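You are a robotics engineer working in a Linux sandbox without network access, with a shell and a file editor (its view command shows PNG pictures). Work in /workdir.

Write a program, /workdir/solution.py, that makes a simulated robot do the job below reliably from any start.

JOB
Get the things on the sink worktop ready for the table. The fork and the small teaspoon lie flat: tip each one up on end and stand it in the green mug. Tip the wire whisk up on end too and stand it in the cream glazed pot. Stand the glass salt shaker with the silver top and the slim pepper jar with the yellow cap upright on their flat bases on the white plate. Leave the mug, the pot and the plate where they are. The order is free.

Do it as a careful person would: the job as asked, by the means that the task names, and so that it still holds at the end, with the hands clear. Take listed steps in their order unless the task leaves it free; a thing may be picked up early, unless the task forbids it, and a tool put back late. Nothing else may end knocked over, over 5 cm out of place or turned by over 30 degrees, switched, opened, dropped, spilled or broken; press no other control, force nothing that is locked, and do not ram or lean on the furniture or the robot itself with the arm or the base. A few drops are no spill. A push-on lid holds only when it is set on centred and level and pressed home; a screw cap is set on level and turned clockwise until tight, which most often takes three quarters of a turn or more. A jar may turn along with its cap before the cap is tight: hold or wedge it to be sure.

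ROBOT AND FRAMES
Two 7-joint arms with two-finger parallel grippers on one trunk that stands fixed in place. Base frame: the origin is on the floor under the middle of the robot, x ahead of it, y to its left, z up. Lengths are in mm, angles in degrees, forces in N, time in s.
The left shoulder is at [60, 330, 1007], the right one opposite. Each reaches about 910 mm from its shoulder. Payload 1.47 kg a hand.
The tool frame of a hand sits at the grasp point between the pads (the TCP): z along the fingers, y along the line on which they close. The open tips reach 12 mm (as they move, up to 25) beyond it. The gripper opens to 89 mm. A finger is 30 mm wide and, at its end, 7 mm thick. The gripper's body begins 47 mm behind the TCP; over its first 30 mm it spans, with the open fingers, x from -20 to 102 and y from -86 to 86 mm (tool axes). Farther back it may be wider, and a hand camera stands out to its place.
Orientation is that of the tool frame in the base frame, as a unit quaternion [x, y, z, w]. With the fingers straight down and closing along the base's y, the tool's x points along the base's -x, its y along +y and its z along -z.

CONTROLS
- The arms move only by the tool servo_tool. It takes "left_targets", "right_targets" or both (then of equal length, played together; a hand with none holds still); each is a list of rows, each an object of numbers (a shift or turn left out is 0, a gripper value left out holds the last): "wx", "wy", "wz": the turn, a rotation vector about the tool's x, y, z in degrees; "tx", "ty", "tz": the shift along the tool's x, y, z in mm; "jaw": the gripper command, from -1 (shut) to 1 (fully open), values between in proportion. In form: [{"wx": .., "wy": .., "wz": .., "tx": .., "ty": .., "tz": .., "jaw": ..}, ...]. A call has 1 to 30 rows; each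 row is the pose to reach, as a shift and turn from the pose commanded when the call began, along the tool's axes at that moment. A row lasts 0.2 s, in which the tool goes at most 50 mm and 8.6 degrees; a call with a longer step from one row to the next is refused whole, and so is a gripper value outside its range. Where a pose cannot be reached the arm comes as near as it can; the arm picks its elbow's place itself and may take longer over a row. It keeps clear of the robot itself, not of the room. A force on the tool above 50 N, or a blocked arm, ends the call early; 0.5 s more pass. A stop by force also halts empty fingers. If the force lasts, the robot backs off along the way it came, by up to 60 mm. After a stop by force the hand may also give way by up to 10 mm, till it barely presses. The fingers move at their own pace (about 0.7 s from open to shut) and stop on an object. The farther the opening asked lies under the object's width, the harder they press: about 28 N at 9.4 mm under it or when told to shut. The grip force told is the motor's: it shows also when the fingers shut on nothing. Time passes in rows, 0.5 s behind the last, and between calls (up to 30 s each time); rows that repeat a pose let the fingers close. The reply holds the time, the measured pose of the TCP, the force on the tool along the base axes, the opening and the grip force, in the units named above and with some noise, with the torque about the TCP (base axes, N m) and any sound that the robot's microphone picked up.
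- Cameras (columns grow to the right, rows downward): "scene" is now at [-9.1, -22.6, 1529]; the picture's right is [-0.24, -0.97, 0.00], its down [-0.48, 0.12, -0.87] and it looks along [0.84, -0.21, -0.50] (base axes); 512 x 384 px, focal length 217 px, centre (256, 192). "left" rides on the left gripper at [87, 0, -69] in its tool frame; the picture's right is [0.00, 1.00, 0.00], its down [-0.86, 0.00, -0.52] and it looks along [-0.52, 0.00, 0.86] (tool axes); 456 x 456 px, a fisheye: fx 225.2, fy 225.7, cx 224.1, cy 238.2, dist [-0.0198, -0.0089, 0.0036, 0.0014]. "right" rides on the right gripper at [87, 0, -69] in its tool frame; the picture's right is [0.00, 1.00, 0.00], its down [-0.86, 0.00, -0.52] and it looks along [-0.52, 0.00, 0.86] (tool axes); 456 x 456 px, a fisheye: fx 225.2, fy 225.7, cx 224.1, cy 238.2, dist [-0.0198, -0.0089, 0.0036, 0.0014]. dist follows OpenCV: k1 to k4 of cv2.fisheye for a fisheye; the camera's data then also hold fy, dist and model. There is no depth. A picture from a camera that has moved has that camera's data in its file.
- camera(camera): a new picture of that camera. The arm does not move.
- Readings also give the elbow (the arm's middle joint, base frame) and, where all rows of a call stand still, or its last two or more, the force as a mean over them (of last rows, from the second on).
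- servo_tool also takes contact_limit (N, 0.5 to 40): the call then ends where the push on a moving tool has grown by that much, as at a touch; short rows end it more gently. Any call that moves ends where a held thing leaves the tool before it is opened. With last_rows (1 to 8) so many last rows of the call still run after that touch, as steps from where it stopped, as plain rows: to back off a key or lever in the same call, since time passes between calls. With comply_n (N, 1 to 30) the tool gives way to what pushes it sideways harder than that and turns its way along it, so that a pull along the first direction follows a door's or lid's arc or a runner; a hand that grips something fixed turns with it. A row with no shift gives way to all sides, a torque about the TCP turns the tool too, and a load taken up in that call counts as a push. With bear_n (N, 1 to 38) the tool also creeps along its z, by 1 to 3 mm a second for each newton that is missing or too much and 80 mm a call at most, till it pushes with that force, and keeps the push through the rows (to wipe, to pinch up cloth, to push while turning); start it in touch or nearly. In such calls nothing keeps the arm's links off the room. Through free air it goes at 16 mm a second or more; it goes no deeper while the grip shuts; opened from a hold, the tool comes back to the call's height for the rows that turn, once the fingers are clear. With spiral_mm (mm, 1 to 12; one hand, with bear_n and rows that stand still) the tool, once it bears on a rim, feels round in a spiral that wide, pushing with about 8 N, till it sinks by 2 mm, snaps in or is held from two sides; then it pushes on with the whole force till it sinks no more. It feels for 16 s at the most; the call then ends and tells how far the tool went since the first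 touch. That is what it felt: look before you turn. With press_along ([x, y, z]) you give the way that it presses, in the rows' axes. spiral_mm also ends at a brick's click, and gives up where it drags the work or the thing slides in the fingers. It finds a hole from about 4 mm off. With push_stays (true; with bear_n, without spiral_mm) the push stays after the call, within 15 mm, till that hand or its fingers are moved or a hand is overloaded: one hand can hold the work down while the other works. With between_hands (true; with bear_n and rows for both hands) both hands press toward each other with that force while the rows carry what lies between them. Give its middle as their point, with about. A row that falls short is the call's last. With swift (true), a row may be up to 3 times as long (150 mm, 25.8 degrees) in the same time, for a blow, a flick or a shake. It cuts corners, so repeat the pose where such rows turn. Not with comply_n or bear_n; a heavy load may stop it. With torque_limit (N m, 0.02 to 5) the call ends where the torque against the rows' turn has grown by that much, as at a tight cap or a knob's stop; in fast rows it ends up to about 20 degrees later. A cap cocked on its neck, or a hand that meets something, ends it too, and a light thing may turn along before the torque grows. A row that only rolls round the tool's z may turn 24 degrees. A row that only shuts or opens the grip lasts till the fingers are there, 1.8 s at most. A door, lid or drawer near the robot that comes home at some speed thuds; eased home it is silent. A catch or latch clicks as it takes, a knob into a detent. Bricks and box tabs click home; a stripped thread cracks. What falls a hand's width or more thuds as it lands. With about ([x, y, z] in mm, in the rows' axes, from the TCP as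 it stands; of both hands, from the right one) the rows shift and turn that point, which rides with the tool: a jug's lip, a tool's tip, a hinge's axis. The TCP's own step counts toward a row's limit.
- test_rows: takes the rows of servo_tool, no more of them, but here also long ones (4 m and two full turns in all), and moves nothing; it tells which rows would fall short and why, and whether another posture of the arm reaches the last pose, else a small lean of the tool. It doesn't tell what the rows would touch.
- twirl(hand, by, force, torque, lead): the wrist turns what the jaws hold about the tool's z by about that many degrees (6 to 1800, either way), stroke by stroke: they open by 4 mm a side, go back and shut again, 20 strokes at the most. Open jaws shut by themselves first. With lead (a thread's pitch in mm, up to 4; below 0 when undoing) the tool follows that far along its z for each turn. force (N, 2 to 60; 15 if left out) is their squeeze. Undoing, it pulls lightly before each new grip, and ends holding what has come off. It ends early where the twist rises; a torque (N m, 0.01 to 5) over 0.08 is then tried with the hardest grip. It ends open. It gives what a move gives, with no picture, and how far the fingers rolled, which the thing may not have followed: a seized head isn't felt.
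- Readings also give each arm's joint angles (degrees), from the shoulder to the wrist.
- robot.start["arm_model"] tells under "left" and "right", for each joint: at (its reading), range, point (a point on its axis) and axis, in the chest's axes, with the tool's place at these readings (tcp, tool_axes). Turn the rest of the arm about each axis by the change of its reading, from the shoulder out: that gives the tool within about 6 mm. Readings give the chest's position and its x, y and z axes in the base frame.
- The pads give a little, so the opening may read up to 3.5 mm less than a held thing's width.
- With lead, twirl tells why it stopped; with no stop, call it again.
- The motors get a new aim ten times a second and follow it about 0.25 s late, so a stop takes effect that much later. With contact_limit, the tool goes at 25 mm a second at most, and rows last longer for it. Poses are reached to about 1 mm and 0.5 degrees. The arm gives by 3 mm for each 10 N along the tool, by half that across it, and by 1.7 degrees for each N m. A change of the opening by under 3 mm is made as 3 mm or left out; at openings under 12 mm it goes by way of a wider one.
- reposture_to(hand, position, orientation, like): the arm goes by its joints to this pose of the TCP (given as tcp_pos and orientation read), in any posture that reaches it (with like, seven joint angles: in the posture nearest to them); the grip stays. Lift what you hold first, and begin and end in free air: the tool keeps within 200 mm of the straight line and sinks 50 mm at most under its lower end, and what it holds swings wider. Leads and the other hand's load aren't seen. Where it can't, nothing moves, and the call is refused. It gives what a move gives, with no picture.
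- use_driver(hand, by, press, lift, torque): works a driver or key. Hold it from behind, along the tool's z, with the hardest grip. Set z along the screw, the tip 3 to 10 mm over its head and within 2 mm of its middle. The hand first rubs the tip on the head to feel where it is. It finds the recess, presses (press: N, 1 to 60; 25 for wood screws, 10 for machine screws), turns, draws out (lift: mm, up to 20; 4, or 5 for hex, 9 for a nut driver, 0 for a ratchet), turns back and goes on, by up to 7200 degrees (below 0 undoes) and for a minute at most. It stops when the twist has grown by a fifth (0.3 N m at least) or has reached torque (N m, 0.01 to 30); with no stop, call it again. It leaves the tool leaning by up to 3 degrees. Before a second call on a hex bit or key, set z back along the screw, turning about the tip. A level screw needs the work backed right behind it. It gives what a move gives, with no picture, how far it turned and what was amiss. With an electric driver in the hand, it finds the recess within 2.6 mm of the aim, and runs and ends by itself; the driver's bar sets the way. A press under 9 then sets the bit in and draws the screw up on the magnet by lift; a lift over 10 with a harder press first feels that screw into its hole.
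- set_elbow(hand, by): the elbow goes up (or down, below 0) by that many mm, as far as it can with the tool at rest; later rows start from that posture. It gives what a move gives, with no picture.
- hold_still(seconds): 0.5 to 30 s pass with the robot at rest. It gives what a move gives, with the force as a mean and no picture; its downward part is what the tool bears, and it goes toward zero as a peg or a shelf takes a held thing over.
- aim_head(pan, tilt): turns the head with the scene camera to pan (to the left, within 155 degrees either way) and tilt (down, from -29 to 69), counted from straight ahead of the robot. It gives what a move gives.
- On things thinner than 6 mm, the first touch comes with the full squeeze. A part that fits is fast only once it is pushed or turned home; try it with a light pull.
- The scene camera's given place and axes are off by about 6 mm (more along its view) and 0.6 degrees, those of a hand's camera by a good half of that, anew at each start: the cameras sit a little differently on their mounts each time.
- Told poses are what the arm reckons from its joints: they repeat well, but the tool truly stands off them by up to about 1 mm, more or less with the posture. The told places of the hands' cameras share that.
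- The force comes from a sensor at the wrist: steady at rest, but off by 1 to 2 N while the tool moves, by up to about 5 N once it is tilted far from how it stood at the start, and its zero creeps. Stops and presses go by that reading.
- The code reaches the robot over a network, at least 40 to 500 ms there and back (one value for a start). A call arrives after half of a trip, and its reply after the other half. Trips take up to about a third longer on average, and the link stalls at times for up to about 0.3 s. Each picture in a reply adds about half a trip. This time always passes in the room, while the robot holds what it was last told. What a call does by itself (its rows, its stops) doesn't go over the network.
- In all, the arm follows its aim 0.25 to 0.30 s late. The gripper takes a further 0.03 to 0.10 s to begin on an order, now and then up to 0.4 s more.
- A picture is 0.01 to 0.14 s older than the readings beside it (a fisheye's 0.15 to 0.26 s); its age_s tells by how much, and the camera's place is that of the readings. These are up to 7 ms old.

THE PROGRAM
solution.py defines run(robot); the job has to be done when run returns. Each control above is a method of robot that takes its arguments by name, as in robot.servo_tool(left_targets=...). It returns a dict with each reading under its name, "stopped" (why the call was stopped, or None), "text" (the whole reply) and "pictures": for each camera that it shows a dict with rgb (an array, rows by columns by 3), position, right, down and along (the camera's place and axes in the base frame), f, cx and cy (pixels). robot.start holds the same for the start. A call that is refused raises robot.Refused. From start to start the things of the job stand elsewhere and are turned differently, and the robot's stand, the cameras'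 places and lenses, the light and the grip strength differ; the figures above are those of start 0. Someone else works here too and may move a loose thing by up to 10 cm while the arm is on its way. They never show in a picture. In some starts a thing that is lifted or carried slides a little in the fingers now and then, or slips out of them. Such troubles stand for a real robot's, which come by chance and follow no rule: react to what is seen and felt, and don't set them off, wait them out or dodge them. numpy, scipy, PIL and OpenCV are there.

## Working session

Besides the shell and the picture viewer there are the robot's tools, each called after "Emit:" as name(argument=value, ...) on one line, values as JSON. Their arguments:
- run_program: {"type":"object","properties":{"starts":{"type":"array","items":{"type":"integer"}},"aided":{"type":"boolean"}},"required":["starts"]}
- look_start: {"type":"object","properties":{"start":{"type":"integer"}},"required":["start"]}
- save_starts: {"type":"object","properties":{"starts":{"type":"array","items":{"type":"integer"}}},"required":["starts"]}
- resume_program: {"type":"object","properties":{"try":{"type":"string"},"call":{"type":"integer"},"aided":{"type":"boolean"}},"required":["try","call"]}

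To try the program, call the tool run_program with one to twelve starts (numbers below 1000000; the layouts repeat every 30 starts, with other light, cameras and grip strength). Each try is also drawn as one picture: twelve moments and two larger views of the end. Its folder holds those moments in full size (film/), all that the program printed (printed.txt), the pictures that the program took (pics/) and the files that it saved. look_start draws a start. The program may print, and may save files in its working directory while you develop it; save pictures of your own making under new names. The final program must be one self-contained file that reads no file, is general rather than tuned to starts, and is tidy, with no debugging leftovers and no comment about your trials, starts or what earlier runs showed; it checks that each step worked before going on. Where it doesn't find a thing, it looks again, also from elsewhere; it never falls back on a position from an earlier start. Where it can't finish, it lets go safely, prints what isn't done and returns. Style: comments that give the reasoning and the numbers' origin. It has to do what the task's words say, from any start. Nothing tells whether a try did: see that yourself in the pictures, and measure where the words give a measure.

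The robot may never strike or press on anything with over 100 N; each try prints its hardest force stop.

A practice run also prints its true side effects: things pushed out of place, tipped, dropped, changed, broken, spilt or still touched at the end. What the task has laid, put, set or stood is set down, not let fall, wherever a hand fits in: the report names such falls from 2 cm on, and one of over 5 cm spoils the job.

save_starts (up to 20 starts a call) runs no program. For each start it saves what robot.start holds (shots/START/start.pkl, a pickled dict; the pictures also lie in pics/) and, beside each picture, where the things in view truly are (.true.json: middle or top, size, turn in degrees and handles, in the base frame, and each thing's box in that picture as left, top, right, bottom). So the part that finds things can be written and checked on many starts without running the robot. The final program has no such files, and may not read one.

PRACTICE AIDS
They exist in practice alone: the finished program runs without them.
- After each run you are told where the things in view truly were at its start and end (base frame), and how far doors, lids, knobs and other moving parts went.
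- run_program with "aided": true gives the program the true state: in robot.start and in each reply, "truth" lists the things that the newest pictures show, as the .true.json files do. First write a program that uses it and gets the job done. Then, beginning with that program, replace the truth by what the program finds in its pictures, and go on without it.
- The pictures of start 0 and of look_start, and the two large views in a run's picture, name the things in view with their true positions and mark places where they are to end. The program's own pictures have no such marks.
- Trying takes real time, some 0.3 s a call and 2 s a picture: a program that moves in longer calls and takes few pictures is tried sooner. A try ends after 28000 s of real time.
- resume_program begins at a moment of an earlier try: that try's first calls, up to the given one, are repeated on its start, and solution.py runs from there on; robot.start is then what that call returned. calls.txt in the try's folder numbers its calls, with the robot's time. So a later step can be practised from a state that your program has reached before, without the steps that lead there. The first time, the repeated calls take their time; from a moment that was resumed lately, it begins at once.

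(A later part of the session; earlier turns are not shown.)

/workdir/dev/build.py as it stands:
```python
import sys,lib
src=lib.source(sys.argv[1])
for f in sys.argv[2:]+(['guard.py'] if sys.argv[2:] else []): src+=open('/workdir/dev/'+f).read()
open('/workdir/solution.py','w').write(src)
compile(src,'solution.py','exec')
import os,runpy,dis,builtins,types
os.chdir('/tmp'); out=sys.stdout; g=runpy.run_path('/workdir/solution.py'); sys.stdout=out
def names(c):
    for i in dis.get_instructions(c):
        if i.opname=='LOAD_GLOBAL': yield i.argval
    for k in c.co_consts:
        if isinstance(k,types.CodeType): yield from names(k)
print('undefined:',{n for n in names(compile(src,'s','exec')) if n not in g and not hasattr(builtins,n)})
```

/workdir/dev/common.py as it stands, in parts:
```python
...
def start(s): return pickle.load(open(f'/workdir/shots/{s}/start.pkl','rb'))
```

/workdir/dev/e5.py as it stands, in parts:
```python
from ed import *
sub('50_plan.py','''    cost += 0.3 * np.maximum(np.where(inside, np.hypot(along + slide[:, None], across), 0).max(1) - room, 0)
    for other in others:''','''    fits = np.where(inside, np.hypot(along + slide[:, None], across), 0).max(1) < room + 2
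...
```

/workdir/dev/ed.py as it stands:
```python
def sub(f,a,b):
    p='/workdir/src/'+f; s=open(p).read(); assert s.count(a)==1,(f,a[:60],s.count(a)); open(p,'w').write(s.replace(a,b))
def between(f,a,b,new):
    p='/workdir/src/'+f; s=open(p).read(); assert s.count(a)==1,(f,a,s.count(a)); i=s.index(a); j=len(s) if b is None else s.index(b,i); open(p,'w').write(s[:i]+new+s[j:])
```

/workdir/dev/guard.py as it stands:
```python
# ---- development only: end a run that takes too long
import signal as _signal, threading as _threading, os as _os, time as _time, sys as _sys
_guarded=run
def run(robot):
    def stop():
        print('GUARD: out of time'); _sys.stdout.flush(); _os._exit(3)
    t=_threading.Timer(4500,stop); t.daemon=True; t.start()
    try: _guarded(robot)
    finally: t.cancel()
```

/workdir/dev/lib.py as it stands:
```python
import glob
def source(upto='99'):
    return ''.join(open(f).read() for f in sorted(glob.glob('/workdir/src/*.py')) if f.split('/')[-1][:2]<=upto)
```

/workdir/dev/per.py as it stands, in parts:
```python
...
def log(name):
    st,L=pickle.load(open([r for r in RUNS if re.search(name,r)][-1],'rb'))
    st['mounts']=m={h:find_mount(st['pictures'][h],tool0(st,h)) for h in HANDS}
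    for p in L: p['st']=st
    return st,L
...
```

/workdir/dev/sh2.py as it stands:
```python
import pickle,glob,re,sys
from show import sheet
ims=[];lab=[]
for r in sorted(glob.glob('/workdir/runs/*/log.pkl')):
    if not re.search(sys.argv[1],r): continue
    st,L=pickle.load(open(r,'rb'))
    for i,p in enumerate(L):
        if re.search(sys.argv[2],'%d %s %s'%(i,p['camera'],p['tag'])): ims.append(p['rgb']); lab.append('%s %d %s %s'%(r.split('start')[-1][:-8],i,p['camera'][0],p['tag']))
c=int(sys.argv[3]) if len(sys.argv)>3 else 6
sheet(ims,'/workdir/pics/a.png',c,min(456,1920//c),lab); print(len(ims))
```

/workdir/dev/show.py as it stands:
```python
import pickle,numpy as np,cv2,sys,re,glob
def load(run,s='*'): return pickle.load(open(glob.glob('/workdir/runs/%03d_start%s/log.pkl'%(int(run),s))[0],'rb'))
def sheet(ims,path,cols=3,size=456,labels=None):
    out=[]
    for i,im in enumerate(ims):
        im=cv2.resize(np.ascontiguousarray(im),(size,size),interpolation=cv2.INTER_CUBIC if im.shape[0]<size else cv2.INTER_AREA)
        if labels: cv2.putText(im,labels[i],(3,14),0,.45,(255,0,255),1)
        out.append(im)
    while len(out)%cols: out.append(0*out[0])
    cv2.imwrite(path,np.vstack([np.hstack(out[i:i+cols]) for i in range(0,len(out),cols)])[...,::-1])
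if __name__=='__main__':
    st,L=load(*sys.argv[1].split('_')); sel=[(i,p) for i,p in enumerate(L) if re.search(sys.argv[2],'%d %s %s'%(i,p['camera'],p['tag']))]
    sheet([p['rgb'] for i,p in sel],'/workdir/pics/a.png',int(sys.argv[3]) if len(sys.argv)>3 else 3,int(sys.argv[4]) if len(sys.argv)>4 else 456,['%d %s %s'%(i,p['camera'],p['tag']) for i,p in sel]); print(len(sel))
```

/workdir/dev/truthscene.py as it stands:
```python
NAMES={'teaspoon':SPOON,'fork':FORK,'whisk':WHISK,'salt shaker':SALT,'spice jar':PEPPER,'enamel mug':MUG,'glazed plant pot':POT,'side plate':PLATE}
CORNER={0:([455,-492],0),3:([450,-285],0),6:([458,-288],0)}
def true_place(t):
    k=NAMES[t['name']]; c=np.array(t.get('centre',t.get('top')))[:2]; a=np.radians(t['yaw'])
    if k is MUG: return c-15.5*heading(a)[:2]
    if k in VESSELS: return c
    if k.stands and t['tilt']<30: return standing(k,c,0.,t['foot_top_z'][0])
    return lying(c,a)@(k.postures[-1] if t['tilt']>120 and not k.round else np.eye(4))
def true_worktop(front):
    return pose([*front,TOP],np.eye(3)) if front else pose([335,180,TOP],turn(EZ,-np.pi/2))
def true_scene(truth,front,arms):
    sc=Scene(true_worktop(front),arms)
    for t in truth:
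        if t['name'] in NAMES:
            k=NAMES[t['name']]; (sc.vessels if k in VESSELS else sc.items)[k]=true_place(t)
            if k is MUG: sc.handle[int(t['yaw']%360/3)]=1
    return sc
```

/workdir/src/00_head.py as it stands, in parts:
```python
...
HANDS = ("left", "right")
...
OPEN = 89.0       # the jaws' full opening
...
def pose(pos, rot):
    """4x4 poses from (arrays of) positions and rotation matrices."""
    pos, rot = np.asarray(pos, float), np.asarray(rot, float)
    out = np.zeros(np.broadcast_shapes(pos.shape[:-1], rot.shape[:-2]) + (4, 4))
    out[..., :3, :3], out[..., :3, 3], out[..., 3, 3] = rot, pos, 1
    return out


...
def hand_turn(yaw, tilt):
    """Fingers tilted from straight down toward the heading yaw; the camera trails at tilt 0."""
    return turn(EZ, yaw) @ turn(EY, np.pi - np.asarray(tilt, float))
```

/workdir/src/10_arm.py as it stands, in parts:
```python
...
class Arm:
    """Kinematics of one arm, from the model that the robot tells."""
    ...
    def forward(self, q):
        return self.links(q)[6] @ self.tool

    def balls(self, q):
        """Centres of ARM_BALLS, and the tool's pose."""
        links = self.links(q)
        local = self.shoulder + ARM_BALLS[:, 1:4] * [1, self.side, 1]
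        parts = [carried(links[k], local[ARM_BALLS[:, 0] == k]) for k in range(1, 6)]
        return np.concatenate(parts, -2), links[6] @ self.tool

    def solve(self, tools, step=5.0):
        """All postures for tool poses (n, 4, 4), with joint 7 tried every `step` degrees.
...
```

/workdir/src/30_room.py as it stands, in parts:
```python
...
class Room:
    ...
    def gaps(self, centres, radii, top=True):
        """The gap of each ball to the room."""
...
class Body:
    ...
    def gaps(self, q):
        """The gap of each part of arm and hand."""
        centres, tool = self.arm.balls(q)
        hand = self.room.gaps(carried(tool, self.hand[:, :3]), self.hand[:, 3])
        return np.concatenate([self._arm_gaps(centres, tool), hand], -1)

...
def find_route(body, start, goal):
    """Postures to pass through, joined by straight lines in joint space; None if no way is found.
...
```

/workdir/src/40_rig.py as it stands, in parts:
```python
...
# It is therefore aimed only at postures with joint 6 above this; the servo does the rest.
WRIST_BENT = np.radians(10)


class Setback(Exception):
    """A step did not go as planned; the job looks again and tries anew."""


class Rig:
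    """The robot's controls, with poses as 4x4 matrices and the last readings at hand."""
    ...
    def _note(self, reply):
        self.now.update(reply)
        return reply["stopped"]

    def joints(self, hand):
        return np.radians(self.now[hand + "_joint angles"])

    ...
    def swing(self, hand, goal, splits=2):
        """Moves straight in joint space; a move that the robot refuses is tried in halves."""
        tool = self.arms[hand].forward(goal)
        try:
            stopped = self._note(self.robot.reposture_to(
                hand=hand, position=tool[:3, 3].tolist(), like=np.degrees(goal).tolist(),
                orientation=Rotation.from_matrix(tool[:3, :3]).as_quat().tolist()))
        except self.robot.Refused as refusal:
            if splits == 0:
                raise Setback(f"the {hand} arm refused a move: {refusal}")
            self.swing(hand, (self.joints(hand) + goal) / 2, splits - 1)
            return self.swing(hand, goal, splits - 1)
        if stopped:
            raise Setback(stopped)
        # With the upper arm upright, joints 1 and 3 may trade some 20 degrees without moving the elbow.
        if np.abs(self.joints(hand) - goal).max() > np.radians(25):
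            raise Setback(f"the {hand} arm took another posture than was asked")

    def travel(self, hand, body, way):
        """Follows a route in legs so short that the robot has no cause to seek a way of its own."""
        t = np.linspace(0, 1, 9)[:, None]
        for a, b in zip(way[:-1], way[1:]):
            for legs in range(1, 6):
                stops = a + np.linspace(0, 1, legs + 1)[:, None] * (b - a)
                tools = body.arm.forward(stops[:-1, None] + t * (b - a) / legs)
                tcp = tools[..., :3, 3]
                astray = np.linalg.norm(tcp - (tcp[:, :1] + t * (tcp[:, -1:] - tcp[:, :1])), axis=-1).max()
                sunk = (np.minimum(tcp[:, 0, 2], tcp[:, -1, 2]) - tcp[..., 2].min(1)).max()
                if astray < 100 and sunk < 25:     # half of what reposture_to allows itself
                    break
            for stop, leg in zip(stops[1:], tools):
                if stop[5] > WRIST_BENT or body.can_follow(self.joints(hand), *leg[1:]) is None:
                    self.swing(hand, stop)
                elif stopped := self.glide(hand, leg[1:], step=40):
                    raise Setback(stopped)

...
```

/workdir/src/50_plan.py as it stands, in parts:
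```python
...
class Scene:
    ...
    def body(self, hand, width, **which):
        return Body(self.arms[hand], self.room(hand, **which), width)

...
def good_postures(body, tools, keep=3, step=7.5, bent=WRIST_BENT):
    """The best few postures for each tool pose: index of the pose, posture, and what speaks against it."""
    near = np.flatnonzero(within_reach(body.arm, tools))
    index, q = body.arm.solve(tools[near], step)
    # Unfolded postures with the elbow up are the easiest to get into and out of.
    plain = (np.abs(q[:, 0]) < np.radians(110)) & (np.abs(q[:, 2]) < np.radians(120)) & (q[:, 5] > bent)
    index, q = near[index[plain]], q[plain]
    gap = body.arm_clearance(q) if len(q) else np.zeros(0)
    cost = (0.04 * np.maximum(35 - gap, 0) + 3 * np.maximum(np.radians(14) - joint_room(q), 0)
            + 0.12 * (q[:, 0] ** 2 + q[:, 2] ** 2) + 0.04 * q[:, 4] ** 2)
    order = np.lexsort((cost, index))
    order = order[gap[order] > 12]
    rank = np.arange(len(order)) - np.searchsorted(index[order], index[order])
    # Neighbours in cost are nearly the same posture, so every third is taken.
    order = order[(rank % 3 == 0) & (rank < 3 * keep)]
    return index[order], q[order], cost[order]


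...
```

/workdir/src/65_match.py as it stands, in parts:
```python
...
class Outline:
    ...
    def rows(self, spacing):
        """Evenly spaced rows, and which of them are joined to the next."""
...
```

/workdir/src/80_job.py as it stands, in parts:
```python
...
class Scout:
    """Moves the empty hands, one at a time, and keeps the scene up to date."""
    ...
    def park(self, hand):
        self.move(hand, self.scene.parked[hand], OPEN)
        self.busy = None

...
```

Emit:
run_program(starts=[354,351,360,353], aided=true)

```text
start 354: the program ran to its end; ended at 391 s after 195 calls; force stops 0; side effects: none; picture: runs/031_start354/film.png
truly, at the start (base frame, mm): teaspoon middle [709.0, 105.0, 917.0], turned 13.0 degrees; enamel mug middle [810.0, 0.0, 950.0], turned 8.0 degrees; fork middle [512.0, 123.0, 921.0], turned 176.0 degrees; whisk middle [497.0, -41.0, 937.0], turned -170.0 degrees; glazed plant pot middle [776.0, -248.0, 1017.0], turned -10.0 degrees; spice jar middle [416.0, -405.0, 960.0], turned -40.0 degrees; side plate top [540.0, -258.0, 916.0], turned 90.0 degrees; salt shaker middle [370.0, -135.0, 954.0], turned -106.0 degrees; lid middle [416.0, -405.0, 1004.0], turned -40.0 degrees
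truly, at the end (base frame, mm): teaspoon middle [709.0, 105.0, 917.0], turned 13.0 degrees; enamel mug middle [810.0, 0.0, 950.0], turned 8.0 degrees; fork middle [512.0, 123.0, 921.0], turned 176.0 degrees; whisk middle [497.0, -41.0, 937.0], turned -170.0 degrees; glazed plant pot middle [776.0, -248.0, 1017.0], turned -10.0 degrees; spice jar middle [416.0, -405.0, 960.0], turned -40.0 degrees; side plate top [540.0, -258.0, 916.0], turned 90.0 degrees; salt shaker middle [370.0, -135.0, 954.0], turned -106.0 degrees
left [  68.   15.  -13.   35.  -20.  104. -146.] [  49.    5.   -6.   45.  -15.  113. -119.] off 12
left [-1.  6. 26. 68. 33. 90. 43.] [-22.   3.  44.  75.  37.  83.   7.] off 19
left [ -5.  -7.  37.  72.  -0. 112. -83.] [-24.  -2.  52.  64.  -1. 114. -52.] off 17
right [ -5. -25.  24.  76.   2.  83.  13.] [ -2. -26.  27.  91.   1.  53.  13.] off 72
right [14. -6. 18. 89. 17. 41. 38.] [30. -1. -3. 84. 27. 57. 55.] off 18
right [-19.  -6.  37.  96.  53.  28. -17.] [-2. -1. 27. 88. 53. 37. 14.] off 13
right [17. -7. 22. 76. -6. 93. 11.] [ 32.   4.  10.  63. -32. 101.  42.] off 16
right [ 18.  -5.  15.  82.  -6.  94. -33.] [ 31.  -1.  -4.  73.   3. 101. -65.] off 16
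40 j6>10 n 139 astray 8 refused 0 legs of astray [27. 36. 31. 30. 21. 31. 31. 32.]
40 j6<10 n 3 astray 0 refused 0 legs of astray []
999 j6>10 n 45 astray 1 refused 2 legs of astray [68.]
999 j6<10 n 1 astray 0 refused 0 legs of astray []

start 351: the program ran to its end; ended at 384 s after 208 calls; force stops 0; side effects: none; picture: runs/031_start351/film.png
truly, at the start (base frame, mm): teaspoon middle [509.0, 140.0, 917.0], turned -180.0 degrees; enamel mug middle [815.0, 124.0, 950.0], turned -11.0 degrees; fork middle [569.0, 85.0, 921.0], turned -177.0 degrees; whisk middle [509.0, 20.0, 937.0], turned 180.0 degrees; glazed plant pot middle [863.0, -132.0, 1017.0], turned 135.0 degrees; spice jar middle [415.0, -375.0, 960.0], turned 106.0 degrees; side plate top [556.0, -141.0, 916.0], turned -78.0 degrees; salt shaker middle [389.0, -70.0, 954.0], turned 90.0 degrees; lid middle [415.0, -375.0, 1004.0], turned 106.0 degrees
truly, at the end (base frame, mm): teaspoon middle [509.0, 140.0, 917.0], turned -180.0 degrees; enamel mug middle [815.0, 124.0, 950.0], turned -11.0 degrees; fork middle [569.0, 85.0, 921.0], turned -177.0 degrees; whisk middle [509.0, 20.0, 937.0], turned 180.0 degrees; glazed plant pot middle [863.0, -132.0, 1017.0], turned 135.0 degrees; spice jar middle [415.0, -375.0, 960.0], turned 106.0 degrees; side plate top [556.0, -141.0, 916.0], turned -78.0 degrees; salt shaker middle [389.0, -70.0, 954.0], turned 90.0 degrees
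left [ 15.  -0. -12.  68.  44. 107. -44.] [ 29.   4. -23.  68.  45. 106. -80.] off 14
left [ 54.  -2. -14.  76. -12. 109.  14.] [ 80.   0. -26.  68. -39. 128.  53.] off 21
right [ -5.  -3.  32.  61.  39. 103.  55.] [ 15.   1.   9.  61.  35. 106.  19.] off 21
right [  4.   6.  18.  60. -24. 110.  38.] [-23.  -1.  34.  71.   7. 105.   3.] off 20
right [ 40.   6. -25.  84.  12.  53. -12.] [ 58.   2. -43.  92. -13.  42.  20.] off 15
right [ 26.   6.  -6.  74. -20.  92. -38.] [ 13.  -0.  14.  81. -19.  76. -71.] off 16
right [ 12.  -2.  21.  70. -36. 102. -48.] [ 29.   3.   5.  63. -41. 102. -81.] off 17
right [-10.   4.  40.  58. -10.  89. -51.] [-41.  -2.  59.  66.   0.  72. -27.] off 26
40 j6>10 n 141 astray 8 refused 0 legs of astray [36. 40. 36. 34. 32. 33. 33. 32.]
40 j6<10 n 7 astray 0 refused 0 legs of astray []
999 j6>10 n 54 astray 0 refused 3 legs of astray []
999 j6<10 n 0 astray 0 refused 0 legs of astray []

start 360: the program ran to its end; ended at 415 s after 198 calls; force stops 0; side effects: none; picture: runs/031_start360/film.png
truly, at the start (base frame, mm): teaspoon middle [509.0, -269.0, 917.0], turned 91.0 degrees; enamel mug middle [542.0, 30.0, 950.0], turned -36.0 degrees; fork middle [565.0, -233.0, 921.0], turned -90.0 degrees; whisk middle [640.0, -270.0, 937.0], turned -92.0 degrees; glazed plant pot middle [826.0, 59.0, 1017.0], turned -86.0 degrees; spice jar middle [646.0, -461.0, 960.0], turned -17.0 degrees; side plate top [883.0, -356.0, 916.0], turned -16.0 degrees; salt shaker middle [767.0, -192.0, 954.0], turned -20.0 degrees
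truly, at the end (base frame, mm): teaspoon middle [509.0, -269.0, 917.0], turned 91.0 degrees; enamel mug middle [542.0, 30.0, 950.0], turned -36.0 degrees; fork middle [565.0, -233.0, 921.0], turned -90.0 degrees; whisk middle [640.0, -270.0, 937.0], turned -92.0 degrees; glazed plant pot middle [826.0, 59.0, 1017.0], turned -86.0 degrees; spice jar middle [646.0, -461.0, 960.0], turned -17.0 degrees; side plate top [883.0, -356.0, 916.0], turned -16.0 degrees; salt shaker middle [767.0, -192.0, 954.0], turned -20.0 degrees
truly, parts that move: tap spout turns from 0 (shut) to 60 (open) degrees: 0 at the start, 0 to 0 on the way, 0 at the end; tap lever turns from 0 (shut) to 40 (open) degrees: -0 at the start, -0 to -0 on the way, -0 at the end
left [ 29. -12.   1.  89. -41.  59.  55.] [ -5. -41.  11. 129. -38.  26.  48.] off 24
left [ 47.  12.   4.  44. -23. 126. -44.] [ 58.   8.  -6.  42. -32. 140. -80.] off 12
left [ 47.   2. -43.  60.   7. 140.  12.] [ 60.  -3. -55.  73.  27. 124.  48.] off 14
left [ -7.   2.  16.  70.  30.  96. 115.] [-26.  -2.  37.  72.   4.  91.  81.] off 21
left [ 82.  -3. -22.  80. -55. 136.  72.] [105.   3. -40.  73. -58. 147. 108.] off 22
right [-19.  -9.  33.  51. -12. 111.  27.] [-1. -2. 15. 57. 19. 98. -8.] off 13
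right [ 40.   4.  15.  72. -52.  89. -19.] [ 55.  -1.   1.  71. -42.  90. -54.] off 15
right [ 30.  -9.   4.  70. -20. 122. -18.] [ 45.  -3.  -9.  74. -35. 139. -55.] off 14
right [ 46.   6.  -9.  49. -12. 105.  28.] [13. -0.  3. 60.  6. 93. -2.] off 20
40 j6>10 n 140 astray 9 refused 0 legs of astray [40. 36. 37. 34. 35. 35. 35. 37. 33.]
40 j6<10 n 7 astray 0 refused 0 legs of astray []
999 j6>10 n 42 astray 4 refused 2 legs of astray [ 78. 181. 120. 165.]
999 j6<10 n 2 astray 1 refused 0 legs of astray [145.]

start 353: the program ran to its end; ended at 421 s after 214 calls; force stops 0; side effects: none; picture: runs/031_start353/film.png
truly, at the start (base frame, mm): teaspoon middle [435.0, 114.0, 917.0], turned -24.0 degrees; enamel mug middle [862.0, 88.0, 950.0], turned 89.0 degrees; fork middle [681.0, 81.0, 921.0], turned 113.0 degrees; whisk middle [540.0, -103.0, 937.0], turned -180.0 degrees; glazed plant pot middle [867.0, -308.0, 1017.0], turned -157.0 degrees; spice jar middle [409.0, -333.0, 960.0], turned -55.0 degrees; side plate top [590.0, -293.0, 916.0], turned 90.0 degrees; salt shaker middle [396.0, -191.0, 954.0], turned 19.0 degrees; lid middle [409.0, -333.0, 1004.0], turned -55.0 degrees
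truly, at the end (base frame, mm): teaspoon middle [435.0, 114.0, 917.0], turned -24.0 degrees; enamel mug middle [862.0, 88.0, 950.0], turned 89.0 degrees; fork middle [681.0, 81.0, 921.0], turned 113.0 degrees; whisk middle [540.0, -103.0, 937.0], turned -180.0 degrees; glazed plant pot middle [867.0, -308.0, 1017.0], turned -157.0 degrees; spice jar middle [409.0, -333.0, 960.0], turned -55.0 degrees; side plate top [590.0, -293.0, 916.0], turned 90.0 degrees; salt shaker middle [396.0, -191.0, 954.0], turned 19.0 degrees
left [-31. -30.  33.  76.   9.  97. 125.] [ -9. -38.  25. 100. -16.  67.  90.] off 50
left [ 18.   9.  25.  63. -48.  97. -65.] [  1.   3.  37.  73. -51.  86. -27.] off 15
left [-15. -10.  25.  72.  17. 109. -50.] [  5.   1.   6.  65.   7.  93. -20.] off 21
left [ -2.  13.  35.  76. -27.  58.  32.] [ 6. -2. 23. 85. -1. 64.  2.] off 15
right [ 44.  27. -19.  45. -36. 150. 100.] [ 66.  43. -42.  40. -59. 154.  88.] off -1
right [ 13.  -3.  33.  68. -26.  95.  50.] [ -4.   4.  40.  40. -31. 128.  57.] off 14
right [ 30.  -3.  -2.  62. 140. -46.  12.] [ 51.   1. -29.  56. 162. -78.  20.] off 24
right [ -8.  -2.  39.  55.   0. 108.  71.] [-17.   0.  55.  55. -10. 107.  32.] off 13
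right [ 14.  10.  28.  53. -53. 135. 101.] [ 46.  22.  10.  51. -82. 141.  88.] off -1
40 j6>10 n 146 astray 6 refused 2 legs of astray [35. 37. 30. 30. 33. 39.]
40 j6<10 n 6 astray 1 refused 0 legs of astray [31.]
999 j6>10 n 53 astray 1 refused 0 legs of astray [75.]
999 j6<10 n 1 astray 0 refused 0 legs of astray []
```

```bash
cd /workdir/dev; export OMP_NUM_THREADS=1; cat > exp_sw.py <<'E'
import pickle
def run(robot):
    rig=Rig(robot); scout=Scout(rig); scene=scout.scene; rows=[]
    for h in HANDS[::-1]: scout.park(h)
    def rp(hand,goal,tag=None):
        tool=rig.arms[hand].forward(goal); q=rig.joints(hand); t0=rig.now['clock']
        try:
            r=robot.reposture_to(hand=hand,position=tool[:3,3].tolist(),like=np.degrees(goal).tolist(),orientation=Rotation.from_matrix(tool[:3,:3]).as_quat().tolist()); rig._note(r)
        except robot.Refused as e:
            if tag: print(tag,'refused')
            return False
        off=np.degrees(rig.joints(hand)-goal); rows.append((hand,q,goal,rig.joints(hand)))
        if tag: print(tag,off.round().astype(int).tolist(),'%.1f'%(rig.now['clock']-t0),'B'*bool(r['stopped']))
        return np.abs(off).max()<6
    def to(hand,q):
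        for k in range(8):
            if rp(hand,q): return
            rp(hand,rig.arms[hand].home+0.1*np.random.default_rng(k).normal(size=7))
        print('no start')
    for hand,a,b in (('right',[-5,-25,24,76,2,83,13],[-2,-26,27,91,1,53,13]),('left',[-31,-30,33,76,9,97,125],[-9,-38,25,100,-16,67,90]),('left',[29,-12,1,89,-41,59,55],[-5,-41,11,129,-38,26,48])):
        a,b=np.radians(a),np.radians(b); print('case',hand,[rig.arms[hand].forward(q)[:3,3].round() for q in (a,b)],rig.arms[hand].balls(b)[0][6].round())
        for s,t in ((0,1),(0,1),(0.5,1),(0.8,1),(0,0.5),(0,0.75),(0,1.3),(1,0),(1,1)):
            to(hand,a+s*(b-a)); rp(hand,a+t*(b-a),'%.1f>%.2f'%(s,t))
        to(hand,scene.parked[hand])
    pickle.dump(rows,open('rows.pkl','wb'))
E
python3 build.py 99 exp_sw.py
```

```text
undefined: set()
```

Emit:
run_program(starts=[354], aided=true)

```text
start 354: the program ran to its end; ended at 455 s after 150 calls; force stops 0; side effects: pressed on left fence with the arm or base; picture: runs/032_start354/film.png
truly, at the start (base frame, mm): teaspoon middle [709.0, 105.0, 917.0], turned 13.0 degrees; enamel mug middle [810.0, 0.0, 950.0], turned 8.0 degrees; fork middle [512.0, 123.0, 921.0], turned 176.0 degrees; whisk middle [497.0, -41.0, 937.0], turned -170.0 degrees; glazed plant pot middle [776.0, -248.0, 1017.0], turned -10.0 degrees; spice jar middle [416.0, -405.0, 960.0], turned -40.0 degrees; side plate top [540.0, -258.0, 916.0], turned 90.0 degrees; salt shaker middle [370.0, -135.0, 954.0], turned -106.0 degrees; lid middle [416.0, -405.0, 1004.0], turned -40.0 degrees
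truly, at the end (base frame, mm): teaspoon middle [709.0, 105.0, 917.0], turned 13.0 degrees; enamel mug middle [810.0, 0.0, 950.0], turned 8.0 degrees; fork middle [512.0, 123.0, 921.0], turned 176.0 degrees; whisk middle [497.0, -41.0, 937.0], turned -170.0 degrees; glazed plant pot middle [776.0, -248.0, 1017.0], turned -10.0 degrees; spice jar middle [416.0, -405.0, 960.0], turned -40.0 degrees; side plate top [540.0, -258.0, 916.0], turned 90.0 degrees; salt shaker middle [370.0, -135.0, 954.0], turned -106.0 degrees
case right [array([ 405., -138., 1433.]), array([ 459.,  -68., 1430.])] [ -18. -321. 1295.]
0.0>1.00 [72, 3, -44, -2, -42, 9, 24] 2.3 
0.0>1.00 [72, 4, -44, -2, -42, 10, 24] 2.3 
0.5>1.00 [0, 0, 0, 0, 0, 0, 0] 1.1 
0.8>1.00 [0, 0, 0, 0, 0, 0, 0] 0.9 
0.0>0.50 [1, 0, -1, 0, -1, 0, 1] 1.3 
0.0>0.75 [1, 0, 0, -1, -1, 0, 1] 1.3 
0.0>1.30 refused
1.0>0.00 [0, 0, 0, 0, 0, 0, 0] 1.4 
1.0>1.00 [2, 0, -1, 0, -1, 0, 1] 0.9 
case left [array([ 393.,  192., 1383.]), array([ 425.,  209., 1393.])] [ -74.  305. 1272.]
0.0>1.00 [50, 8, -22, -3, -31, 14, 19] 2.2 
0.0>1.00 [49, 8, -22, -3, -31, 14, 19] 2.2 
0.5>1.00 [-1, 0, 0, 0, 1, 0, -1] 1.2 
0.8>1.00 [-1, 0, 1, 0, 1, 0, 0] 1.0 
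0.0>0.50 [-1, 0, 0, 0, 0, 0, 0] 1.2 
0.0>0.75 [-1, 0, 0, 0, 0, 0, 0] 1.3 
0.0>1.30 [35, 42, -3, -50, 146, -145, -168] 5.3 
1.0>0.00 [0, 0, 0, 0, 0, 0, 0] 1.5 
1.0>1.00 [-1, 0, 0, 0, 1, 0, -1] 0.8 
case left [array([ 569.,  165., 1374.]), array([ 504.,  289., 1326.])] [ -91.  327. 1264.]
0.0>1.00 [24, 2, -14, -2, -21, 11, 13] 1.7 
0.0>1.00 [24, 2, -14, -2, -21, 11, 14] 1.7 
0.5>1.00 [1, 0, 0, 0, -1, 1, 0] 2.0 
0.8>1.00 [1, 0, -1, 0, 0, 0, 0] 1.8 
0.0>0.50 [0, 0, 0, 0, 0, 0, 0] 1.2 
0.0>0.75 [-1, 0, 1, 0, 1, -1, -1] 1.4 
0.0>1.30 [17, 2, -11, -3, -23, 9, 16] 1.9 
1.0>0.00 [-3, 0, 2, 0, 1, 0, -1] 2.4 
no start
1.0>1.00 [81, 21, -40, -28, 140, -93, -153] 4.5
```

```bash
cd /workdir/dev; export OMP_NUM_THREADS=1; cat > exp_sw.py <<'E'
import pickle
def run(robot):
    rig=Rig(robot); scout=Scout(rig); scene=scout.scene; rows=[]
    for h in HANDS[::-1]: scout.park(h)
    rng=np.random.default_rng(int(abs(robot.start['pictures']['scene']['rgb'].sum())))
    def rp(hand,goal,kind):
        tool=rig.arms[hand].forward(goal); q=rig.joints(hand); t0=rig.now['clock']
        try:
            r=robot.reposture_to(hand=hand,position=tool[:3,3].tolist(),like=np.degrees(goal).tolist(),orientation=Rotation.from_matrix(tool[:3,:3]).as_quat().tolist()); rig._note(r)
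        except robot.Refused as e:
            rows.append((hand,kind,q,goal,None,0)); return False
        rows.append((hand,kind,q,goal,rig.joints(hand),rig.now['clock']-t0))
        return np.abs(np.degrees(rig.joints(hand)-goal)).max()<27
    hand='left'; arm=rig.arms[hand]; body=scene.body(hand,OPEN)
    while len(rows)<420:
        tool=pose([rng.uniform(250,750),rng.uniform(-100,400),rng.uniform(1200,1450)],hand_turn(rng.uniform(0,6.3),rng.uniform(-1.4,1.0)))
        i,Q,c=good_postures(body,tool[None],keep=4,bent=WRIST_BENT)
        if not len(Q): continue
        q=Q[rng.integers(len(Q))]
        if q[1]>-0.2 and rng.random()<0.6: continue
        if body.gaps(q).min()<20 or (way:=find_route(body,rig.joints(hand),q)) is None: continue
        limit=rng.choice([20,45,90,999,999,999]); ok=True
        for a,b in zip(way[:-1],way[1:]):
            legs=int(np.abs(np.degrees(b-a)).max()/limit)+1
            for k in range(1,legs+1):
                ok=ok and rp(hand,a+(b-a)*k/legs,limit)
        if ok:
            i,S=arm.solve(tool[None],1.0); d=np.degrees(np.abs(S-rig.joints(hand)).max(1)); S=S[(d>10)&(d<45)]; S=S[body.gaps(S).min(-1)>20] if len(S) else S
            if len(S): rp(hand,S[rng.integers(len(S))],0)
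        elif body.gaps(rig.joints(hand)).min()<0 or rig.joints(hand)[5]<0: rp(hand,scene.parked[hand],-1)
    pickle.dump(rows,open('rows.pkl','wb'))
E
python3 build.py 99 exp_sw.py
```

```text
undefined: set()
```

Emit:
run_program(starts=[354,351,353,355,356,357], aided=true)

```text
start 354: the program ran to its end; ended at 745 s after 424 calls; force stops 0; side effects: none; picture: runs/033_start354/film.png
truly, at the start (base frame, mm): teaspoon middle [709.0, 105.0, 917.0], turned 13.0 degrees; enamel mug middle [810.0, 0.0, 950.0], turned 8.0 degrees; fork middle [512.0, 123.0, 921.0], turned 176.0 degrees; whisk middle [497.0, -41.0, 937.0], turned -170.0 degrees; glazed plant pot middle [776.0, -248.0, 1017.0], turned -10.0 degrees; spice jar middle [416.0, -405.0, 960.0], turned -40.0 degrees; side plate top [540.0, -258.0, 916.0], turned 90.0 degrees; salt shaker middle [370.0, -135.0, 954.0], turned -106.0 degrees; lid middle [416.0, -405.0, 1004.0], turned -40.0 degrees
truly, at the end (base frame, mm): teaspoon middle [709.0, 105.0, 917.0], turned 13.0 degrees; enamel mug middle [810.0, 0.0, 950.0], turned 8.0 degrees; fork middle [512.0, 123.0, 921.0], turned 176.0 degrees; whisk middle [497.0, -41.0, 937.0], turned -170.0 degrees; glazed plant pot middle [776.0, -248.0, 1017.0], turned -10.0 degrees; spice jar middle [416.0, -405.0, 960.0], turned -40.0 degrees; side plate top [540.0, -258.0, 916.0], turned 90.0 degrees; salt shaker middle [370.0, -135.0, 954.0], turned -106.0 degrees

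start 351: the program ran to its end; ended at 740 s after 425 calls; force stops 0; side effects: none; picture: runs/033_start351/film.png
truly, at the start (base frame, mm): teaspoon middle [509.0, 140.0, 917.0], turned -180.0 degrees; enamel mug middle [815.0, 124.0, 950.0], turned -11.0 degrees; fork middle [569.0, 85.0, 921.0], turned -177.0 degrees; whisk middle [509.0, 20.0, 937.0], turned 180.0 degrees; glazed plant pot middle [863.0, -132.0, 1017.0], turned 135.0 degrees; spice jar middle [415.0, -375.0, 960.0], turned 106.0 degrees; side plate top [556.0, -141.0, 916.0], turned -78.0 degrees; salt shaker middle [389.0, -70.0, 954.0], turned 90.0 degrees; lid middle [415.0, -375.0, 1004.0], turned 106.0 degrees
truly, at the end (base frame, mm): teaspoon middle [509.0, 140.0, 917.0], turned -180.0 degrees; enamel mug middle [815.0, 124.0, 950.0], turned -11.0 degrees; fork middle [569.0, 85.0, 921.0], turned -177.0 degrees; whisk middle [509.0, 20.0, 937.0], turned 180.0 degrees; glazed plant pot middle [863.0, -132.0, 1017.0], turned 135.0 degrees; spice jar middle [415.0, -375.0, 960.0], turned 106.0 degrees; side plate top [556.0, -141.0, 916.0], turned -78.0 degrees; salt shaker middle [389.0, -70.0, 954.0], turned 90.0 degrees

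start 353: the program ran to its end; ended at 707 s after 430 calls; force stops 0; side effects: none; picture: runs/033_start353/film.png
truly, at the start (base frame, mm): teaspoon middle [435.0, 114.0, 917.0], turned -24.0 degrees; enamel mug middle [862.0, 88.0, 950.0], turned 89.0 degrees; fork middle [681.0, 81.0, 921.0], turned 113.0 degrees; whisk middle [540.0, -103.0, 937.0], turned -180.0 degrees; glazed plant pot middle [867.0, -308.0, 1017.0], turned -157.0 degrees; spice jar middle [409.0, -333.0, 960.0], turned -55.0 degrees; side plate top [590.0, -293.0, 916.0], turned 90.0 degrees; salt shaker middle [396.0, -191.0, 954.0], turned 19.0 degrees; lid middle [409.0, -333.0, 1004.0], turned -55.0 degrees
truly, at the end (base frame, mm): teaspoon middle [435.0, 114.0, 917.0], turned -24.0 degrees; enamel mug middle [862.0, 88.0, 950.0], turned 89.0 degrees; fork middle [681.0, 81.0, 921.0], turned 113.0 degrees; whisk middle [540.0, -103.0, 937.0], turned -180.0 degrees; glazed plant pot middle [867.0, -308.0, 1017.0], turned -157.0 degrees; spice jar middle [409.0, -333.0, 960.0], turned -55.0 degrees; side plate top [590.0, -293.0, 916.0], turned 90.0 degrees; salt shaker middle [396.0, -191.0, 954.0], turned 19.0 degrees

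start 355: the program ran to its end; ended at 818 s after 425 calls; force stops 0; side effects: none; picture: runs/033_start355/film.png
truly, at the start (base frame, mm): teaspoon middle [399.0, 91.0, 917.0], turned -79.0 degrees; enamel mug middle [936.0, 88.0, 950.0], turned -14.0 degrees; fork middle [540.0, 31.0, 921.0], turned -180.0 degrees; whisk middle [540.0, -34.0, 937.0], turned 180.0 degrees; glazed plant pot middle [883.0, -156.0, 1017.0], turned -91.0 degrees; spice jar middle [418.0, -258.0, 960.0], turned 153.0 degrees; side plate top [590.0, -224.0, 916.0], turned 90.0 degrees; salt shaker middle [446.0, -136.0, 954.0], turned -147.0 degrees; lid middle [418.0, -258.0, 1004.0], turned 153.0 degrees
truly, at the end (base frame, mm): teaspoon middle [399.0, 91.0, 917.0], turned -79.0 degrees; enamel mug middle [936.0, 88.0, 950.0], turned -14.0 degrees; fork middle [540.0, 31.0, 921.0], turned -180.0 degrees; whisk middle [540.0, -34.0, 937.0], turned 180.0 degrees; glazed plant pot middle [883.0, -156.0, 1017.0], turned -91.0 degrees; spice jar middle [418.0, -258.0, 960.0], turned 153.0 degrees; side plate top [590.0, -224.0, 916.0], turned 90.0 degrees; salt shaker middle [446.0, -136.0, 954.0], turned -147.0 degrees

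start 356: the program ran to its end; ended at 783 s after 424 calls; force stops 0; side effects: none; picture: runs/033_start356/film.png
truly, at the start (base frame, mm): teaspoon middle [729.0, 57.0, 917.0], turned -180.0 degrees; enamel mug middle [871.0, 36.0, 950.0], turned 97.0 degrees; fork middle [446.0, 97.0, 921.0], turned -161.0 degrees; whisk middle [544.0, -69.0, 937.0], turned 170.0 degrees; glazed plant pot middle [889.0, -216.0, 1017.0], turned 11.0 degrees; spice jar middle [391.0, -328.0, 960.0], turned -106.0 degrees; side plate top [579.0, -357.0, 916.0], turned 2.0 degrees; salt shaker middle [405.0, -199.0, 954.0], turned -148.0 degrees; lid middle [391.0, -328.0, 1004.0], turned -106.0 degrees
truly, at the end (base frame, mm): teaspoon middle [729.0, 57.0, 917.0], turned -180.0 degrees; enamel mug middle [871.0, 36.0, 950.0], turned 97.0 degrees; fork middle [446.0, 97.0, 921.0], turned -161.0 degrees; whisk middle [544.0, -69.0, 937.0], turned 170.0 degrees; glazed plant pot middle [889.0, -216.0, 1017.0], turned 11.0 degrees; spice jar middle [391.0, -328.0, 960.0], turned -106.0 degrees; side plate top [579.0, -357.0, 916.0], turned 2.0 degrees; salt shaker middle [405.0, -199.0, 954.0], turned -148.0 degrees

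start 357: the program ran to its end; ended at 771 s after 424 calls; force stops 0; side effects: none; picture: runs/033_start357/film.png
truly, at the start (base frame, mm): teaspoon middle [445.0, 139.0, 917.0], turned -78.0 degrees; enamel mug middle [874.0, 77.0, 950.0], turned 88.0 degrees; fork middle [589.0, 85.0, 921.0], turned -180.0 degrees; whisk middle [589.0, 20.0, 937.0], turned 180.0 degrees; glazed plant pot middle [879.0, -120.0, 1017.0], turned 90.0 degrees; spice jar middle [416.0, -224.0, 960.0], turned -13.0 degrees; side plate top [631.0, -187.0, 916.0], turned -111.0 degrees; salt shaker middle [448.0, -128.0, 954.0], turned -19.0 degrees; lid middle [416.0, -224.0, 1004.0], turned -13.0 degrees
truly, at the end (base frame, mm): teaspoon middle [445.0, 139.0, 917.0], turned -78.0 degrees; enamel mug middle [874.0, 77.0, 950.0], turned 88.0 degrees; fork middle [589.0, 85.0, 921.0], turned -180.0 degrees; whisk middle [589.0, 20.0, 937.0], turned 180.0 degrees; glazed plant pot middle [879.0, -120.0, 1017.0], turned 90.0 degrees; spice jar middle [416.0, -224.0, 960.0], turned -13.0 degrees; side plate top [631.0, -187.0, 916.0], turned -111.0 degrees; salt shaker middle [448.0, -128.0, 954.0], turned -19.0 degrees
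```

```bash
cd /workdir/dev; export OMP_NUM_THREADS=1; cat > t_sw2.py <<'E'
from per import *
st,L=log('028_start354'); arm=Arm(st,'left'); D=np.degrees
rows=[r for f in sorted(glob.glob('/workdir/runs/033_*/rows.pkl')) for r in pickle.load(open(f,'rb')) if r[1]>=0]
ok=[r for r in rows if r[4] is not None]; print(len(rows),'refused',len(rows)-len(ok))
K=np.array([r[1] for r in ok]); A,B,G=(np.array([r[k] for r in ok]) for k in (2,3,4))
off=D(np.abs(G-B).max(1)); leg=D(np.abs(B-A).max(1)); eo=np.linalg.norm(arm.balls(G)[0]-arm.balls(B)[0],axis=-1).max(1)
if __name__=='__main__':
    for k in (0,20,45,90,999): m=K==k; print(k,m.sum(),'off pct',np.percentile(off[m],[50,90,99,100]).round(),'ball off',np.percentile(eo[m],[50,90,99,100]).round())
    for i in np.flatnonzero(eo>35): print(K[i],D(A[i]).round().astype(int).tolist(),D(B[i]).round().astype(int).tolist(),D(G[i]-B[i]).round().astype(int).tolist(),'%.0f'%eo[i])
    m=(D(B[:,1])<-20)&(D(B[:,3])>85); print('region',m.sum())
E
python3 t_sw2.py | cut -c1-150 | head -70
```

```text
2517 refused 12
0 628 off pct [ 2.  5. 17. 41.] ball off [  4.  14.  64. 159.]
20 882 off pct [ 2.  4. 14. 35.] ball off [ 3.  9. 20. 56.]
45 389 off pct [  1.   5.  19. 190.] ball off [  3.  11.  25. 232.]
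90 215 off pct [  1.   5.  72. 171.] ball off [  3.  13. 121. 190.]
999 391 off pct [  2.   6. 137. 224.] ball off [  4.  15. 212. 328.]
90 [-25, 19, 68, 70, -4, 87, -73] [-24, 53, 88, 59, -2, 81, -65] [9, -18, -36, -1, 33, 4, -15] 94
0 [-99, -44, 79, 76, -28, 108, 78] [-103, -58, 67, 77, -13, 103, 67] [5, 13, 12, -1, -14, 5, 11] 66
45 [10, -23, 23, 89, 47, 82, -99] [-5, -26, 24, 105, 78, 69, -72] [50, 35, -53, -42, -189, -143, 190] 174
999 [63, -19, 2, 102, -52, 138, 115] [-6, -51, 25, 111, -1, 82, 33] [33, 9, -11, -1, -22, 5, 19] 123
999 [27, -42, 14, 110, -23, 87, 52] [-24, 34, 77, 66, -10, 47, -27] [26, -16, -49, -1, 41, 3, -19] 95
999 [-97, 22, 94, 63, 16, 138, -109] [41, 51, -120, 64, 96, 86, 145] [4, -35, 52, 3, -61, -31, 13] 164
999 [50, -32, -8, 121, 11, 48, 158] [18, -60, 12, 138, -49, 90, 78] [33, 4, -11, -3, -12, 22, 12] 140
90 [-43, 7, 63, 78, -6, 95, -126] [-85, 25, 111, 68, -1, 130, -110] [-8, -8, -3, 0, 6, 0, -8] 41
999 [31, -26, 3, 98, -57, 106, 78] [-33, -57, -4, 126, 55, 68, -57] [-11, 30, -3, -27, -172, -147, 171] 177
0 [-90, -41, 57, 78, 22, 125, 101] [-106, -55, 48, 75, 35, 134, 85] [17, 16, 10, 2, -14, -9, 17] 96
0 [-61, 17, 83, 62, 15, 123, 83] [-52, 44, 115, 62, -14, 123, 108] [-7, -12, -13, 0, 14, -1, -12] 64
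999 [-20, -29, 15, 102, 13, 115, -149] [26, -48, 15, 134, 43, 32, -35] [106, 5, -46, -26, 68, -95, -95] 328
0 [23, 43, -86, 86, 121, 125, -97] [23, 53, -96, 87, 135, 133, -91] [-1, -13, 13, -2, -18, -10, -7] 61
0 [-22, 0, 34, 57, -15, 123, -95] [-63, -2, 73, 57, -13, 123, -96] [41, 1, -39, 0, -2, 1, 1] 52
90 [-84, -20, 98, 37, 33, 141, -153] [-46, -27, 51, 78, 6, 85, -64] [78, 16, -47, -1, -34, 5, 21] 126
45 [-20, -13, 53, 44, -40, 135, 56] [-10, -26, 41, 78, -46, 111, 66] [-22, 54, 99, -2, -68, 49, 9] 232
45 [9, 28, -73, 55, -5, 143, 14] [46, 54, -115, 44, -47, 143, 40] [2, -10, 25, -3, -20, 9, 7] 59
20 [-43, -4, 71, 69, 15, 115, 144] [-47, 0, 88, 68, 4, 117, 152] [-9, -11, -5, 0, 11, 2, -10] 56
90 [50, -24, -31, 107, -20, 40, 23] [5, -53, 1, 115, 19, 69, -20] [-43, 28, 13, -38, -156, -155, 163] 190
999 [3, -13, 5, 62, -11, 135, 110] [15, -53, -1, 122, 50, 59, -50] [69, 15, -23, -37, 119, -117, 224] 252
90 [-16, -42, 25, 120, 60, 91, -6] [26, -56, 9, 141, 67, 47, -65] [-27, 24, 2, -19, -171, -113, 163] 173
0 [85, 29, -97, 82, -8, 64, -131] [74, 54, -114, 80, 31, 69, -152] [8, -17, 12, 1, -27, -5, 15] 87
999 [50, -15, -6, 97, -21, 88, -115] [20, -52, 5, 107, -31, 73, 33] [29, 34, -4, -43, 159, -165, -173] 207
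999 [49, -18, 1, 64, 128, -92, -140] [-27, -23, 38, 99, -54, 56, 70] [-109, -21, 16, -76, -77, -137, -223] 247
999 [-67, -17, 87, 72, -38, 113, 84] [-10, -52, 7, 140, -18, 21, 25] [73, 18, -25, -26, 123, -86, -134] 252
0 [-32, 23, 69, 83, -62, 51, -126] [-33, 57, 108, 82, -103, 82, -122] [-3, -14, -13, 0, 16, -13, 1] 64
0 [-104, -33, 79, 102, 105, 121, -103] [-112, -55, 70, 104, 130, 140, -93] [8, 22, 10, -2, -25, -19, -10] 108
999 [1, -24, 43, 119, -45, 43, 65] [23, -56, 19, 145, -51, 31, 70] [52, 6, -25, -4, -31, 36, 16] 208
20 [10, -1, -40, 53, 60, 140, 53] [46, 2, -71, 53, 60, 140, 73] [-32, -2, 35, 1, -2, -2, 1] 40
0 [-82, -28, 54, 81, 34, 113, -77] [-127, -59, 36, 75, 74, 146, -101] [35, 25, 18, 5, -33, -29, 18] 159
0 [42, 34, -93, 82, 103, 107, -88] [39, 45, -103, 83, 118, 117, -85] [2, -15, 14, -1, -18, -13, -4] 68
999 [-13, 36, 62, 46, -5, 102, -38] [-33, 60, 97, 45, 13, 150, -80] [15, -20, -64, -8, 26, 12, -34] 130
999 [-87, -33, 54, 108, 83, 66, -54] [-100, -58, 62, 117, 106, 56, -65] [12, 19, 3, -1, -11, -19, -4] 100
region 922
```

```bash
cd /workdir/dev; export OMP_NUM_THREADS=1; python3 - <<'E'
from ed import *
sub('40_rig.py','''WRIST_BENT = np.radians(10)

''','''WRIST_BENT = np.radians(10)


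def is_drawn_back(q):
    """The upper arm leans back and the elbow is well bent. There reposture_to keeps to its aim only in short legs."""
    return (q[..., 1] < np.radians(-15)) & (q[..., 3] > np.radians(70))

''')
sub('40_rig.py','''        # With the upper arm upright, joints 1 and 3 may trade some 20 degrees without moving the elbow.
        if np.abs(self.joints(hand) - goal).max() > np.radians(25):
''','''        # The links are compared, since with the upper arm upright joints 1 and 3 may trade without moving the elbow.
        reached, asked = self.arms[hand].balls(np.array([self.joints(hand), goal]))[0]
        if np.linalg.norm(reached - asked, axis=1).max() > 100:
''')
sub('40_rig.py','for legs in range(1, 6):','for legs in range(1, 18):')
sub('40_rig.py','''                if astray < 100 and sunk < 25:     # half of what reposture_to allows itself
''','''                short = np.abs(b - a).max() < np.radians(20) * legs or not is_drawn_back(stops[1:]).any()
                if short and astray < 100 and sunk < 25:     # half of what reposture_to allows itself
''')
sub('50_plan.py','''            + 0.12 * (q[:, 0] ** 2 + q[:, 2] ** 2) + 0.04 * q[:, 4] ** 2)''','''            + 0.12 * (q[:, 0] ** 2 + q[:, 2] ** 2) + 0.04 * q[:, 4] ** 2 + 0.7 * is_drawn_back(q))''')
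E
for s in 352 356 358; do echo == $s; grep 'inside\|^== \(fork\|teas\)' ../runs/028_start$s/full.txt | sed 's/array//g; s/  */ /g' | cut -c1-125; done; python3 sh2.py '028_start35[2468]' 'check (fork|teaspoon)' 8
```

```text
== 352
== teaspoon left try 1 open 34 at [660.6 136.7 910. ] to [885.2 60. 980.9] up [-29.6 -17.1 94. ] tool z [ 0. 0. -100.] [ 49.6
 inside teaspoon 0.11 ('err', ([ 0., -5., -2.]), 'true rel', ([-20., -21., 68.]), 'tilt', 74)
 inside teaspoon 0.10 ('err', ([-1., -4., -4.]), 'true rel', ([-21., -21., 68.]), 'tilt', 74)
 inside teaspoon 0.13 ('err', ([ 10., 2., -15.]), 'true rel', ([-21., -21., 68.]), 'tilt', 74)
== fork right try 1 open 36 at [532.6 -92. 910. ] to [ 874.8 80. 1014.9] up [-15. -8.7 98.5] tool z [-18.1 -10.3 -97.8] [99.7
 inside fork 0.04 ('err', ([ 9., -35., -11.]), 'true rel', ([-39., 9., 101.]), 'tilt', 106)
 inside teaspoon 0.12 ('err', ([ 2., 0., -1.]), 'true rel', ([-12., -15., 60.]), 'tilt', 54)
 inside fork 0.13 ('err', ([ -0., -7., -16.]), 'true rel', ([-39., 9., 101.]), 'tilt', 106)
 inside teaspoon 0.07 ('err', ([-4., -5., 3.]), 'true rel', ([-12., -15., 60.]), 'tilt', 54)
== 356
== teaspoon left RELAY try 1 open 34 at [730.3 54.9 910. ] to [613.4 75.8 910. ] up [100. -0. -1.2] tool z [ 40.7 -0.2 -91.4]
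== teaspoon left try 2 open 34 at [612.5 75.5 910. ] to [902.8 24.1 978.2] up [33. 8.9 94. ] tool z [ -0. -0. -100.] [ 92. -2
 inside teaspoon 0.34 ('err', ([ 1., -3., -4.]), 'true rel', ([15., 7., 55.]), 'tilt', 49)
== fork left try 1 open 36 at [444.6 93.6 910. ] to [ 858.9 43.7 1014.9] up [-15. 8.7 98.5] tool z [-19.7 -6.8 -97.8] [ 49.9 
 inside fork 0.09 ('err', ([-8., -6., -7.]), 'true rel', ([-14., 31., 76.]), 'tilt', 139)
 inside teaspoon 0.37 ('err', ([ 1., -2., 2.]), 'true rel', ([ 13., -14., 57.]), 'tilt', 54)
 inside fork 0.08 ('err', ([ 63., -48., 14.]), 'true rel', ([-15., 31., 76.]), 'tilt', 139)
 inside teaspoon 0.36 ('err', ([ 0., -4., -2.]), 'true rel', ([ 12., -14., 57.]), 'tilt', 54)
 inside fork 0.16 ('err', ([ 44., -42., -5.]), 'true rel', ([-15., 31., 76.]), 'tilt', 139)
 inside teaspoon 0.21 ('err', ([-45., 36., 21.]), 'true rel', ([ 12., -14., 57.]), 'tilt', 54)
== 358
== teaspoon left try 1 open 34 at [524.3 110.8 910. ] to [857.3 -50.3 980.9] up [-29.6 -17.1 94. ] tool z [ 0. 0. -100.] [ 49
 inside teaspoon 0.20 ('err', ([ 4., 0., -4.]), 'true rel', ([-17., -18., 62.]), 'tilt', 58)
== fork left try 1 open 36 at [648.2 103.4 910. ] to [ 847.4 -28.3 1014.9] up [-15. -8.7 98.5] tool z [ -9.2 -18.6 -97.8] [99
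 inside fork 0.10 ('err', ([ 3., -8., -8.]), 'true rel', ([-43., 9., 99.]), 'tilt', 111)
 inside teaspoon 0.10 ('err', ([-10., 14., -2.]), 'true rel', ([-16., -19., 61.]), 'tilt', 57)
 inside fork 0.07 ('err', ([ 9., -21., -21.]), 'true rel', ([-44., 10., 99.]), 'tilt', 111)
 inside teaspoon 0.20 ('err', ([ 1., 44., 1.]), 'true rel', ([-17., -18., 61.]), 'tilt', 57)
 inside fork 0.08 ('err', ([ 31., -32., -35.]), 'true rel', ([-44., 9., 99.]), 'tilt', 111)
 inside teaspoon 0.22 ('err', ([ 3., -4., 0.]), 'true rel', ([-17., -19., 61.]), 'tilt', 57)
 inside fork 0.18 ('err', ([ 4., -1., -6.]), 'true rel', ([-44., 10., 99.]), 'tilt', 111)
 inside teaspoon 0.12 ('err', ([ 3., -3., -3.]), 'true rel', ([-17., -18., 61.]), 'tilt', 57)
42
```

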